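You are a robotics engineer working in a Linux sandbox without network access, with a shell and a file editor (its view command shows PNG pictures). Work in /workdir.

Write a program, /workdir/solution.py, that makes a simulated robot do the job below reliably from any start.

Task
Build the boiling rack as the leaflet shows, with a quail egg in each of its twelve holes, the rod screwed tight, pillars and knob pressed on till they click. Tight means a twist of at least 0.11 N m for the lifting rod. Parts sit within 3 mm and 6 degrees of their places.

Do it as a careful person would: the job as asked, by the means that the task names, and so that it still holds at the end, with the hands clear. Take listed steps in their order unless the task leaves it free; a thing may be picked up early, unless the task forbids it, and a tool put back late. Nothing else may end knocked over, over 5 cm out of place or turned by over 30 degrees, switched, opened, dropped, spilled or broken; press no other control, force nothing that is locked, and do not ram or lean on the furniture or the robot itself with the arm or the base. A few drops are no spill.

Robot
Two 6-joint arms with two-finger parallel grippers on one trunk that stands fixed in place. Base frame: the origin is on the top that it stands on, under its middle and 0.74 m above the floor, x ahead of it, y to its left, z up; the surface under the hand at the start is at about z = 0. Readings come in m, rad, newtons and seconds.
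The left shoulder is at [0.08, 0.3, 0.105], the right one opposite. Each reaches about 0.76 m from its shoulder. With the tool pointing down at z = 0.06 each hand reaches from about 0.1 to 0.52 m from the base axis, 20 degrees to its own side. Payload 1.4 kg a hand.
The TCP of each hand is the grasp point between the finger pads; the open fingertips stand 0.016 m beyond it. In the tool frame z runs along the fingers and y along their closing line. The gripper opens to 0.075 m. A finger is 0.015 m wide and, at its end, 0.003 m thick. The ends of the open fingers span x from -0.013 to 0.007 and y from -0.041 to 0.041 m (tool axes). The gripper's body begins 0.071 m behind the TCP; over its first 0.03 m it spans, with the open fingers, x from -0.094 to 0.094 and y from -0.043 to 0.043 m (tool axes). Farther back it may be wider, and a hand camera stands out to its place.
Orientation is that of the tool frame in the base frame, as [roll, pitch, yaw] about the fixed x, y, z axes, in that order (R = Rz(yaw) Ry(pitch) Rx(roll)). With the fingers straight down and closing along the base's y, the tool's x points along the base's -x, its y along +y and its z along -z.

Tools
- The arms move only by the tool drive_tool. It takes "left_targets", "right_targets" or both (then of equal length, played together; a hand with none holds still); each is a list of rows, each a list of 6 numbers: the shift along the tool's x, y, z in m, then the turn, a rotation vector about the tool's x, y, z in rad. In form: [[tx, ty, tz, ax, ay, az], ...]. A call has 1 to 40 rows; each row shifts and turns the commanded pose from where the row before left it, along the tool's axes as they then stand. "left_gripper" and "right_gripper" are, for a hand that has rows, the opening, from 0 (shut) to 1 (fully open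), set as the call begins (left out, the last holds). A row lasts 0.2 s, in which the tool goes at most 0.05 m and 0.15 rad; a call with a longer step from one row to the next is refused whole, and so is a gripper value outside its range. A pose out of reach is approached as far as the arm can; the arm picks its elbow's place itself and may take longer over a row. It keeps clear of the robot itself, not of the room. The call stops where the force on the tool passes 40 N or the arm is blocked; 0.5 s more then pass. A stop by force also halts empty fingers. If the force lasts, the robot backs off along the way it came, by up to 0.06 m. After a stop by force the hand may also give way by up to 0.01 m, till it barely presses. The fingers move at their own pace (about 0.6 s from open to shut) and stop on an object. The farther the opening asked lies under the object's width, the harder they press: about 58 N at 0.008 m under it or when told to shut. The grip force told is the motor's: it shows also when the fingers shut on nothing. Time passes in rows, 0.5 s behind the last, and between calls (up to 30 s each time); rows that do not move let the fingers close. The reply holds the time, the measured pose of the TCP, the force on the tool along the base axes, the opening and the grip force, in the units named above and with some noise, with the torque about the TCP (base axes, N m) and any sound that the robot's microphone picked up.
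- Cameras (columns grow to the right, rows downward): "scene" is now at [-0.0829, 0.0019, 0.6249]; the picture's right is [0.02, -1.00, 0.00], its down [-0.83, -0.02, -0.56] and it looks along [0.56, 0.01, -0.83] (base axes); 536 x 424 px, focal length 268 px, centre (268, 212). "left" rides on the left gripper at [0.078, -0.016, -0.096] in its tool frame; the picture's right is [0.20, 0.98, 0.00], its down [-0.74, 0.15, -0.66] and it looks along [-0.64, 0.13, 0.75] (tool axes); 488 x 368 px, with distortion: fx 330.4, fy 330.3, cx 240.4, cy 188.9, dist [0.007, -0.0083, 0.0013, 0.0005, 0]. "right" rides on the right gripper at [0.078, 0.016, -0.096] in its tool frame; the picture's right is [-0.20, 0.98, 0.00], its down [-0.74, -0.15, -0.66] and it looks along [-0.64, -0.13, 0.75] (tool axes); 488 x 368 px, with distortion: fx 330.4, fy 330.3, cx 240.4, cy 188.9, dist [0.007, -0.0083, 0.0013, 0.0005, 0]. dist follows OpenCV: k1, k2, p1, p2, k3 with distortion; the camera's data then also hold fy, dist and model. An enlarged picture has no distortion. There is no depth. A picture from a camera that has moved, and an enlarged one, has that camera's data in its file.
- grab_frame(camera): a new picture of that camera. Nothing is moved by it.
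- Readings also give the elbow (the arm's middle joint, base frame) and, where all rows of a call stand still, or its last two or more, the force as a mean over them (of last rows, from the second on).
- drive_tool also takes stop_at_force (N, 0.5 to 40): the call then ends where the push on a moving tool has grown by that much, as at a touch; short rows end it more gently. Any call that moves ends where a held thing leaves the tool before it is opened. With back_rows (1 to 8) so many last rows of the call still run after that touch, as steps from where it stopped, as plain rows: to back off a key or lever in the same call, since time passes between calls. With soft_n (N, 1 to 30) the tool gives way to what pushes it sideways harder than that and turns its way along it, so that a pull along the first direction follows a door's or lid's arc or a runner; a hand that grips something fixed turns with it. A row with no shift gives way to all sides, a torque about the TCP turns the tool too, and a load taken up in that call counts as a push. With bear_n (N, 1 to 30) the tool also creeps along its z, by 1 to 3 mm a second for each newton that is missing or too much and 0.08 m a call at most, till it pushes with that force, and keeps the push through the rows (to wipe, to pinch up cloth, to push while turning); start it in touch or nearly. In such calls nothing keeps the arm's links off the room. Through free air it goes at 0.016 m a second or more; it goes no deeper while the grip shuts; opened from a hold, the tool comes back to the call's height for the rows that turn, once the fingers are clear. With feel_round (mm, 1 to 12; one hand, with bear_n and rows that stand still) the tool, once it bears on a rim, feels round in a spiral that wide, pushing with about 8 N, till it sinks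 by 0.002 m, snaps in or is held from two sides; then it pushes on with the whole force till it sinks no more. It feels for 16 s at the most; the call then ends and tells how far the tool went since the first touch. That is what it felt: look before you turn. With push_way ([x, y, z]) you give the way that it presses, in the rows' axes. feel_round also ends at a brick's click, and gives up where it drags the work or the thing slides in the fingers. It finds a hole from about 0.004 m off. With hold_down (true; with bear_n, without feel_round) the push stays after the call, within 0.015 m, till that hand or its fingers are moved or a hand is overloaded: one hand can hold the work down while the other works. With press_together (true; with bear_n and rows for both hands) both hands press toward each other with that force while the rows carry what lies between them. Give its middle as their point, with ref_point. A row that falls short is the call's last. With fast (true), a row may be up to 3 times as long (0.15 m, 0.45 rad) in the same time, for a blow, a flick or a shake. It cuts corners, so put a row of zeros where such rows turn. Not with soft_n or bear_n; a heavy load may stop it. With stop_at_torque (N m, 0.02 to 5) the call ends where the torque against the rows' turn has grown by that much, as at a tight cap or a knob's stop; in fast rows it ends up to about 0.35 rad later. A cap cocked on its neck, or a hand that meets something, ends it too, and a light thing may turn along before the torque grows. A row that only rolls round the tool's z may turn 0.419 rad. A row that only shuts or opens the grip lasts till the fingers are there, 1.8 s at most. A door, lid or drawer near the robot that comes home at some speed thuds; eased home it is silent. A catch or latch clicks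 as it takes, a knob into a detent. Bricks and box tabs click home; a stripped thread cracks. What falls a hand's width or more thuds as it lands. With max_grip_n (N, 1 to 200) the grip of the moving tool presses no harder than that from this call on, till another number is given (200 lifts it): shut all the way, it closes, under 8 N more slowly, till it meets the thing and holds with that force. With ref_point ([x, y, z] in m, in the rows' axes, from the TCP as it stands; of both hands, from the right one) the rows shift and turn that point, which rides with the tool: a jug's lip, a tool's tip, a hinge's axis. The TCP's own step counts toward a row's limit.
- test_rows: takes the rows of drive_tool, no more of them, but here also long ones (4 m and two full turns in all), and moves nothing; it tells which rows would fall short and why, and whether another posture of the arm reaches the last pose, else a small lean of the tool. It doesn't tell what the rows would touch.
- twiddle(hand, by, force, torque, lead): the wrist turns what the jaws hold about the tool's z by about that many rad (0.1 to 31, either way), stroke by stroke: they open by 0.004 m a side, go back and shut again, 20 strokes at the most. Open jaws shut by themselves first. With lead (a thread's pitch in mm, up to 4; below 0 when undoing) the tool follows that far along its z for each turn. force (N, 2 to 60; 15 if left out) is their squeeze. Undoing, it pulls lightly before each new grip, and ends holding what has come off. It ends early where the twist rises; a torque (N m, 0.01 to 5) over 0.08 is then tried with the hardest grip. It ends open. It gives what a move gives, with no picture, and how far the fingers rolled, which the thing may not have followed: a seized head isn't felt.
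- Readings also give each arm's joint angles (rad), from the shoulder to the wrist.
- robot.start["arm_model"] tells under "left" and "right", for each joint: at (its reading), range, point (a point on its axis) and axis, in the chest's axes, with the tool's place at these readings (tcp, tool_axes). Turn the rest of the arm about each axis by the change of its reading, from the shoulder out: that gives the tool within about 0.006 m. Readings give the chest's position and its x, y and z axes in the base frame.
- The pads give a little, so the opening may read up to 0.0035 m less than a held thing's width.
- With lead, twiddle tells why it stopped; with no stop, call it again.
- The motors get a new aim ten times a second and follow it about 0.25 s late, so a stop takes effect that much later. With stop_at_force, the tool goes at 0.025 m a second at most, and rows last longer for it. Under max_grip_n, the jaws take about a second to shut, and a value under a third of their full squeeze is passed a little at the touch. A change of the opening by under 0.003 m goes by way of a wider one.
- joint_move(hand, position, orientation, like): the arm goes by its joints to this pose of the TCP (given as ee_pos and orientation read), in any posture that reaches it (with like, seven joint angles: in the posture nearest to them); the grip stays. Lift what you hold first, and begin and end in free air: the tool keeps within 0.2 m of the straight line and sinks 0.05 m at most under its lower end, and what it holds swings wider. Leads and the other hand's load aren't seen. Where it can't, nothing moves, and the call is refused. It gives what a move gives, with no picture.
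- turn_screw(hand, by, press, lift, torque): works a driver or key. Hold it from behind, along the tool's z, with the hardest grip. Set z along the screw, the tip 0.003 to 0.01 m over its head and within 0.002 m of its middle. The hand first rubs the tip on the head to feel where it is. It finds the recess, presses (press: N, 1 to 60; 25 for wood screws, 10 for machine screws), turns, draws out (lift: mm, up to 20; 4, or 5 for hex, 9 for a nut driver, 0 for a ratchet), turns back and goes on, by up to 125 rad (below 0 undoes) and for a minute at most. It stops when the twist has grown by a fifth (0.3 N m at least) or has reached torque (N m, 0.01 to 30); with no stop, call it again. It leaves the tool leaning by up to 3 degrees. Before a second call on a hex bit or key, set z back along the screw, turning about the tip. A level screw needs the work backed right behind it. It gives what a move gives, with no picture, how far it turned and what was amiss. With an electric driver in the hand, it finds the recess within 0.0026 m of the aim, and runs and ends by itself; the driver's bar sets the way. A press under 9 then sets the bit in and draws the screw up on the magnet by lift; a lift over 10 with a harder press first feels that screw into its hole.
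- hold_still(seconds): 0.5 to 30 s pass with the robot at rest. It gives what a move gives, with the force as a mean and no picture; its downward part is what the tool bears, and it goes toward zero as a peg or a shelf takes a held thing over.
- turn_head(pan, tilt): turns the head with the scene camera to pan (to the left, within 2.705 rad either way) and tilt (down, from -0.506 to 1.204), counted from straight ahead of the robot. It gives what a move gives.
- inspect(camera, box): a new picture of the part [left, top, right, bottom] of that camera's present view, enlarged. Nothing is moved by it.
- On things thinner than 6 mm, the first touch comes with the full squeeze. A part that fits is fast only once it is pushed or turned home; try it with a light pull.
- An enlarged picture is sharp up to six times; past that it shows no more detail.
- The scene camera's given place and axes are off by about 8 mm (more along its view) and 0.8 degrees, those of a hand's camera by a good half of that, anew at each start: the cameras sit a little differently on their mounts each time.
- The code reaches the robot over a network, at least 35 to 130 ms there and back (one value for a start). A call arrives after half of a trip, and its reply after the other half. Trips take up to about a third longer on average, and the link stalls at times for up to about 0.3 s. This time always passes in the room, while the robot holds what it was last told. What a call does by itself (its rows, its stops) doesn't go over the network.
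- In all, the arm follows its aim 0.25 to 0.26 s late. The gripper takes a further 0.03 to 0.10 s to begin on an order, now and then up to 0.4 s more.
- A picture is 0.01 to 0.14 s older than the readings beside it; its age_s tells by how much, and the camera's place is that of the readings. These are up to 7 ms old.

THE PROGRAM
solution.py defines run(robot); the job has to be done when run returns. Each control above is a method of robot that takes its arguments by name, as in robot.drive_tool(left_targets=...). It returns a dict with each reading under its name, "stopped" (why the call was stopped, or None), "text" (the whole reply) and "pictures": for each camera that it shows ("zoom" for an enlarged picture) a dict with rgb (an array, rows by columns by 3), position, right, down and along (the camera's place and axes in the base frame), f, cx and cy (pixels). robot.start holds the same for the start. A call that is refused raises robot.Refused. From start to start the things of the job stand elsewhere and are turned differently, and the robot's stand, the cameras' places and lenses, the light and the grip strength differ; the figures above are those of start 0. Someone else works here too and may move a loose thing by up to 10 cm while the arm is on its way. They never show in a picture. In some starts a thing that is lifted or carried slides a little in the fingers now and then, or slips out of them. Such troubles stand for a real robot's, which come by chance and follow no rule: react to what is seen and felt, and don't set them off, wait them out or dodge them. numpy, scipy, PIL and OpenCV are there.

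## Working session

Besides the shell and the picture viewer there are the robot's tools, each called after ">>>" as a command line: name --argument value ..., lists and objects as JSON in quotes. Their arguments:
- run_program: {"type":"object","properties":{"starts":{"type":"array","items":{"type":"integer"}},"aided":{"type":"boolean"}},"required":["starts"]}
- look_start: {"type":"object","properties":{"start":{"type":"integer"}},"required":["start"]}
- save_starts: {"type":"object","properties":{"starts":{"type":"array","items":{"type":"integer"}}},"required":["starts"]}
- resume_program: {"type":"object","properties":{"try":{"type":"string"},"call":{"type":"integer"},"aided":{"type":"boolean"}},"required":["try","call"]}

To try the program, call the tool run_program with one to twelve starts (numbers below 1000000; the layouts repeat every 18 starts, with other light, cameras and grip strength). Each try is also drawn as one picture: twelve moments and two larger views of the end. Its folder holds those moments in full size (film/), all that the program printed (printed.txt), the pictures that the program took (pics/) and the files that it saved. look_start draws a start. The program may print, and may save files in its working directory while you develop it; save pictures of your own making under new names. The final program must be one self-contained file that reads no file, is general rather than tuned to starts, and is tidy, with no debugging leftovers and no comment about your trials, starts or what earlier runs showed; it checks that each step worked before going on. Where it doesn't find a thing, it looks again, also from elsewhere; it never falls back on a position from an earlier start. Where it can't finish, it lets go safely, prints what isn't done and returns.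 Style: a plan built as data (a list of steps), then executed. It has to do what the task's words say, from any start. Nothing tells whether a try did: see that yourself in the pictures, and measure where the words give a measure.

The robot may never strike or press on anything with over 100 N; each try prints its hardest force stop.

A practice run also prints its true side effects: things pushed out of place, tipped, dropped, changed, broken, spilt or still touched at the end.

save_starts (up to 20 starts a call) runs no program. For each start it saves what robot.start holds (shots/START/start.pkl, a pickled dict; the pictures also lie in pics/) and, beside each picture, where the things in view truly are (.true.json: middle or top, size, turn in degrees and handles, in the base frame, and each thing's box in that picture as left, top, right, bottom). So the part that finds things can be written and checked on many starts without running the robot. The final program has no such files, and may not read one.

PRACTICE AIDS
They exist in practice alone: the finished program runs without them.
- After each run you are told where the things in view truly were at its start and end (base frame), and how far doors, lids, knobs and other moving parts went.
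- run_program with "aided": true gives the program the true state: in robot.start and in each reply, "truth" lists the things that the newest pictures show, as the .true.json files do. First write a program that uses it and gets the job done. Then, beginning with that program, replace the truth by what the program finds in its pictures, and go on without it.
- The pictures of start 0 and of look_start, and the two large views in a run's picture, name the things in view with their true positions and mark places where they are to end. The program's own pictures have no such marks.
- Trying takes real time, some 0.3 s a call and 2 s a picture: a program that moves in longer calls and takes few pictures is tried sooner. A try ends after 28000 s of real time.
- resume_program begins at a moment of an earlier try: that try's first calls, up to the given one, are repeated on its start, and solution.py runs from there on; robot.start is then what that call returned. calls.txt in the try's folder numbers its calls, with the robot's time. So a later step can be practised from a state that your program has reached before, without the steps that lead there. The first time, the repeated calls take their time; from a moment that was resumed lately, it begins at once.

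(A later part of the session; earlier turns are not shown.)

View /tmp/end031.png

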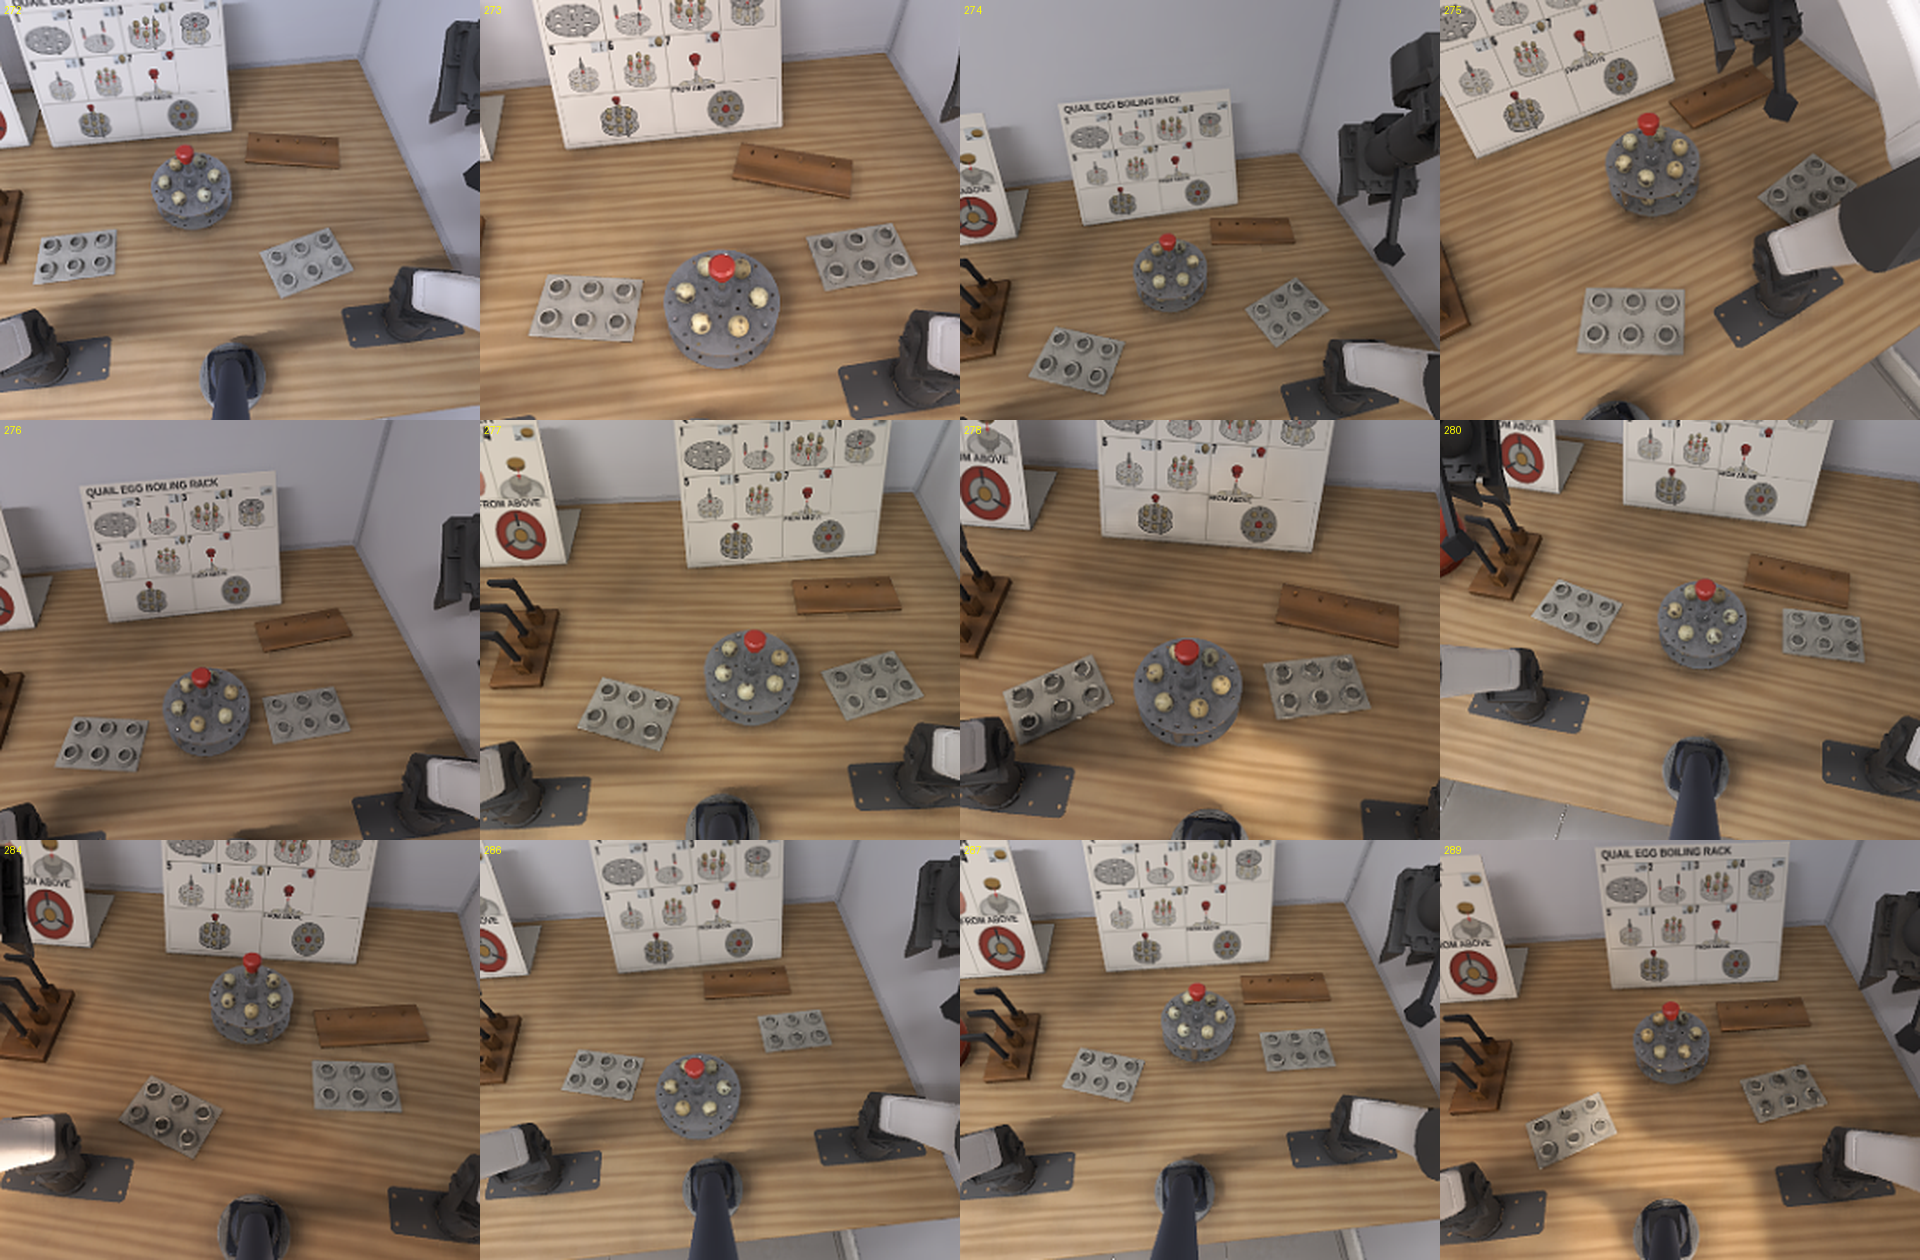

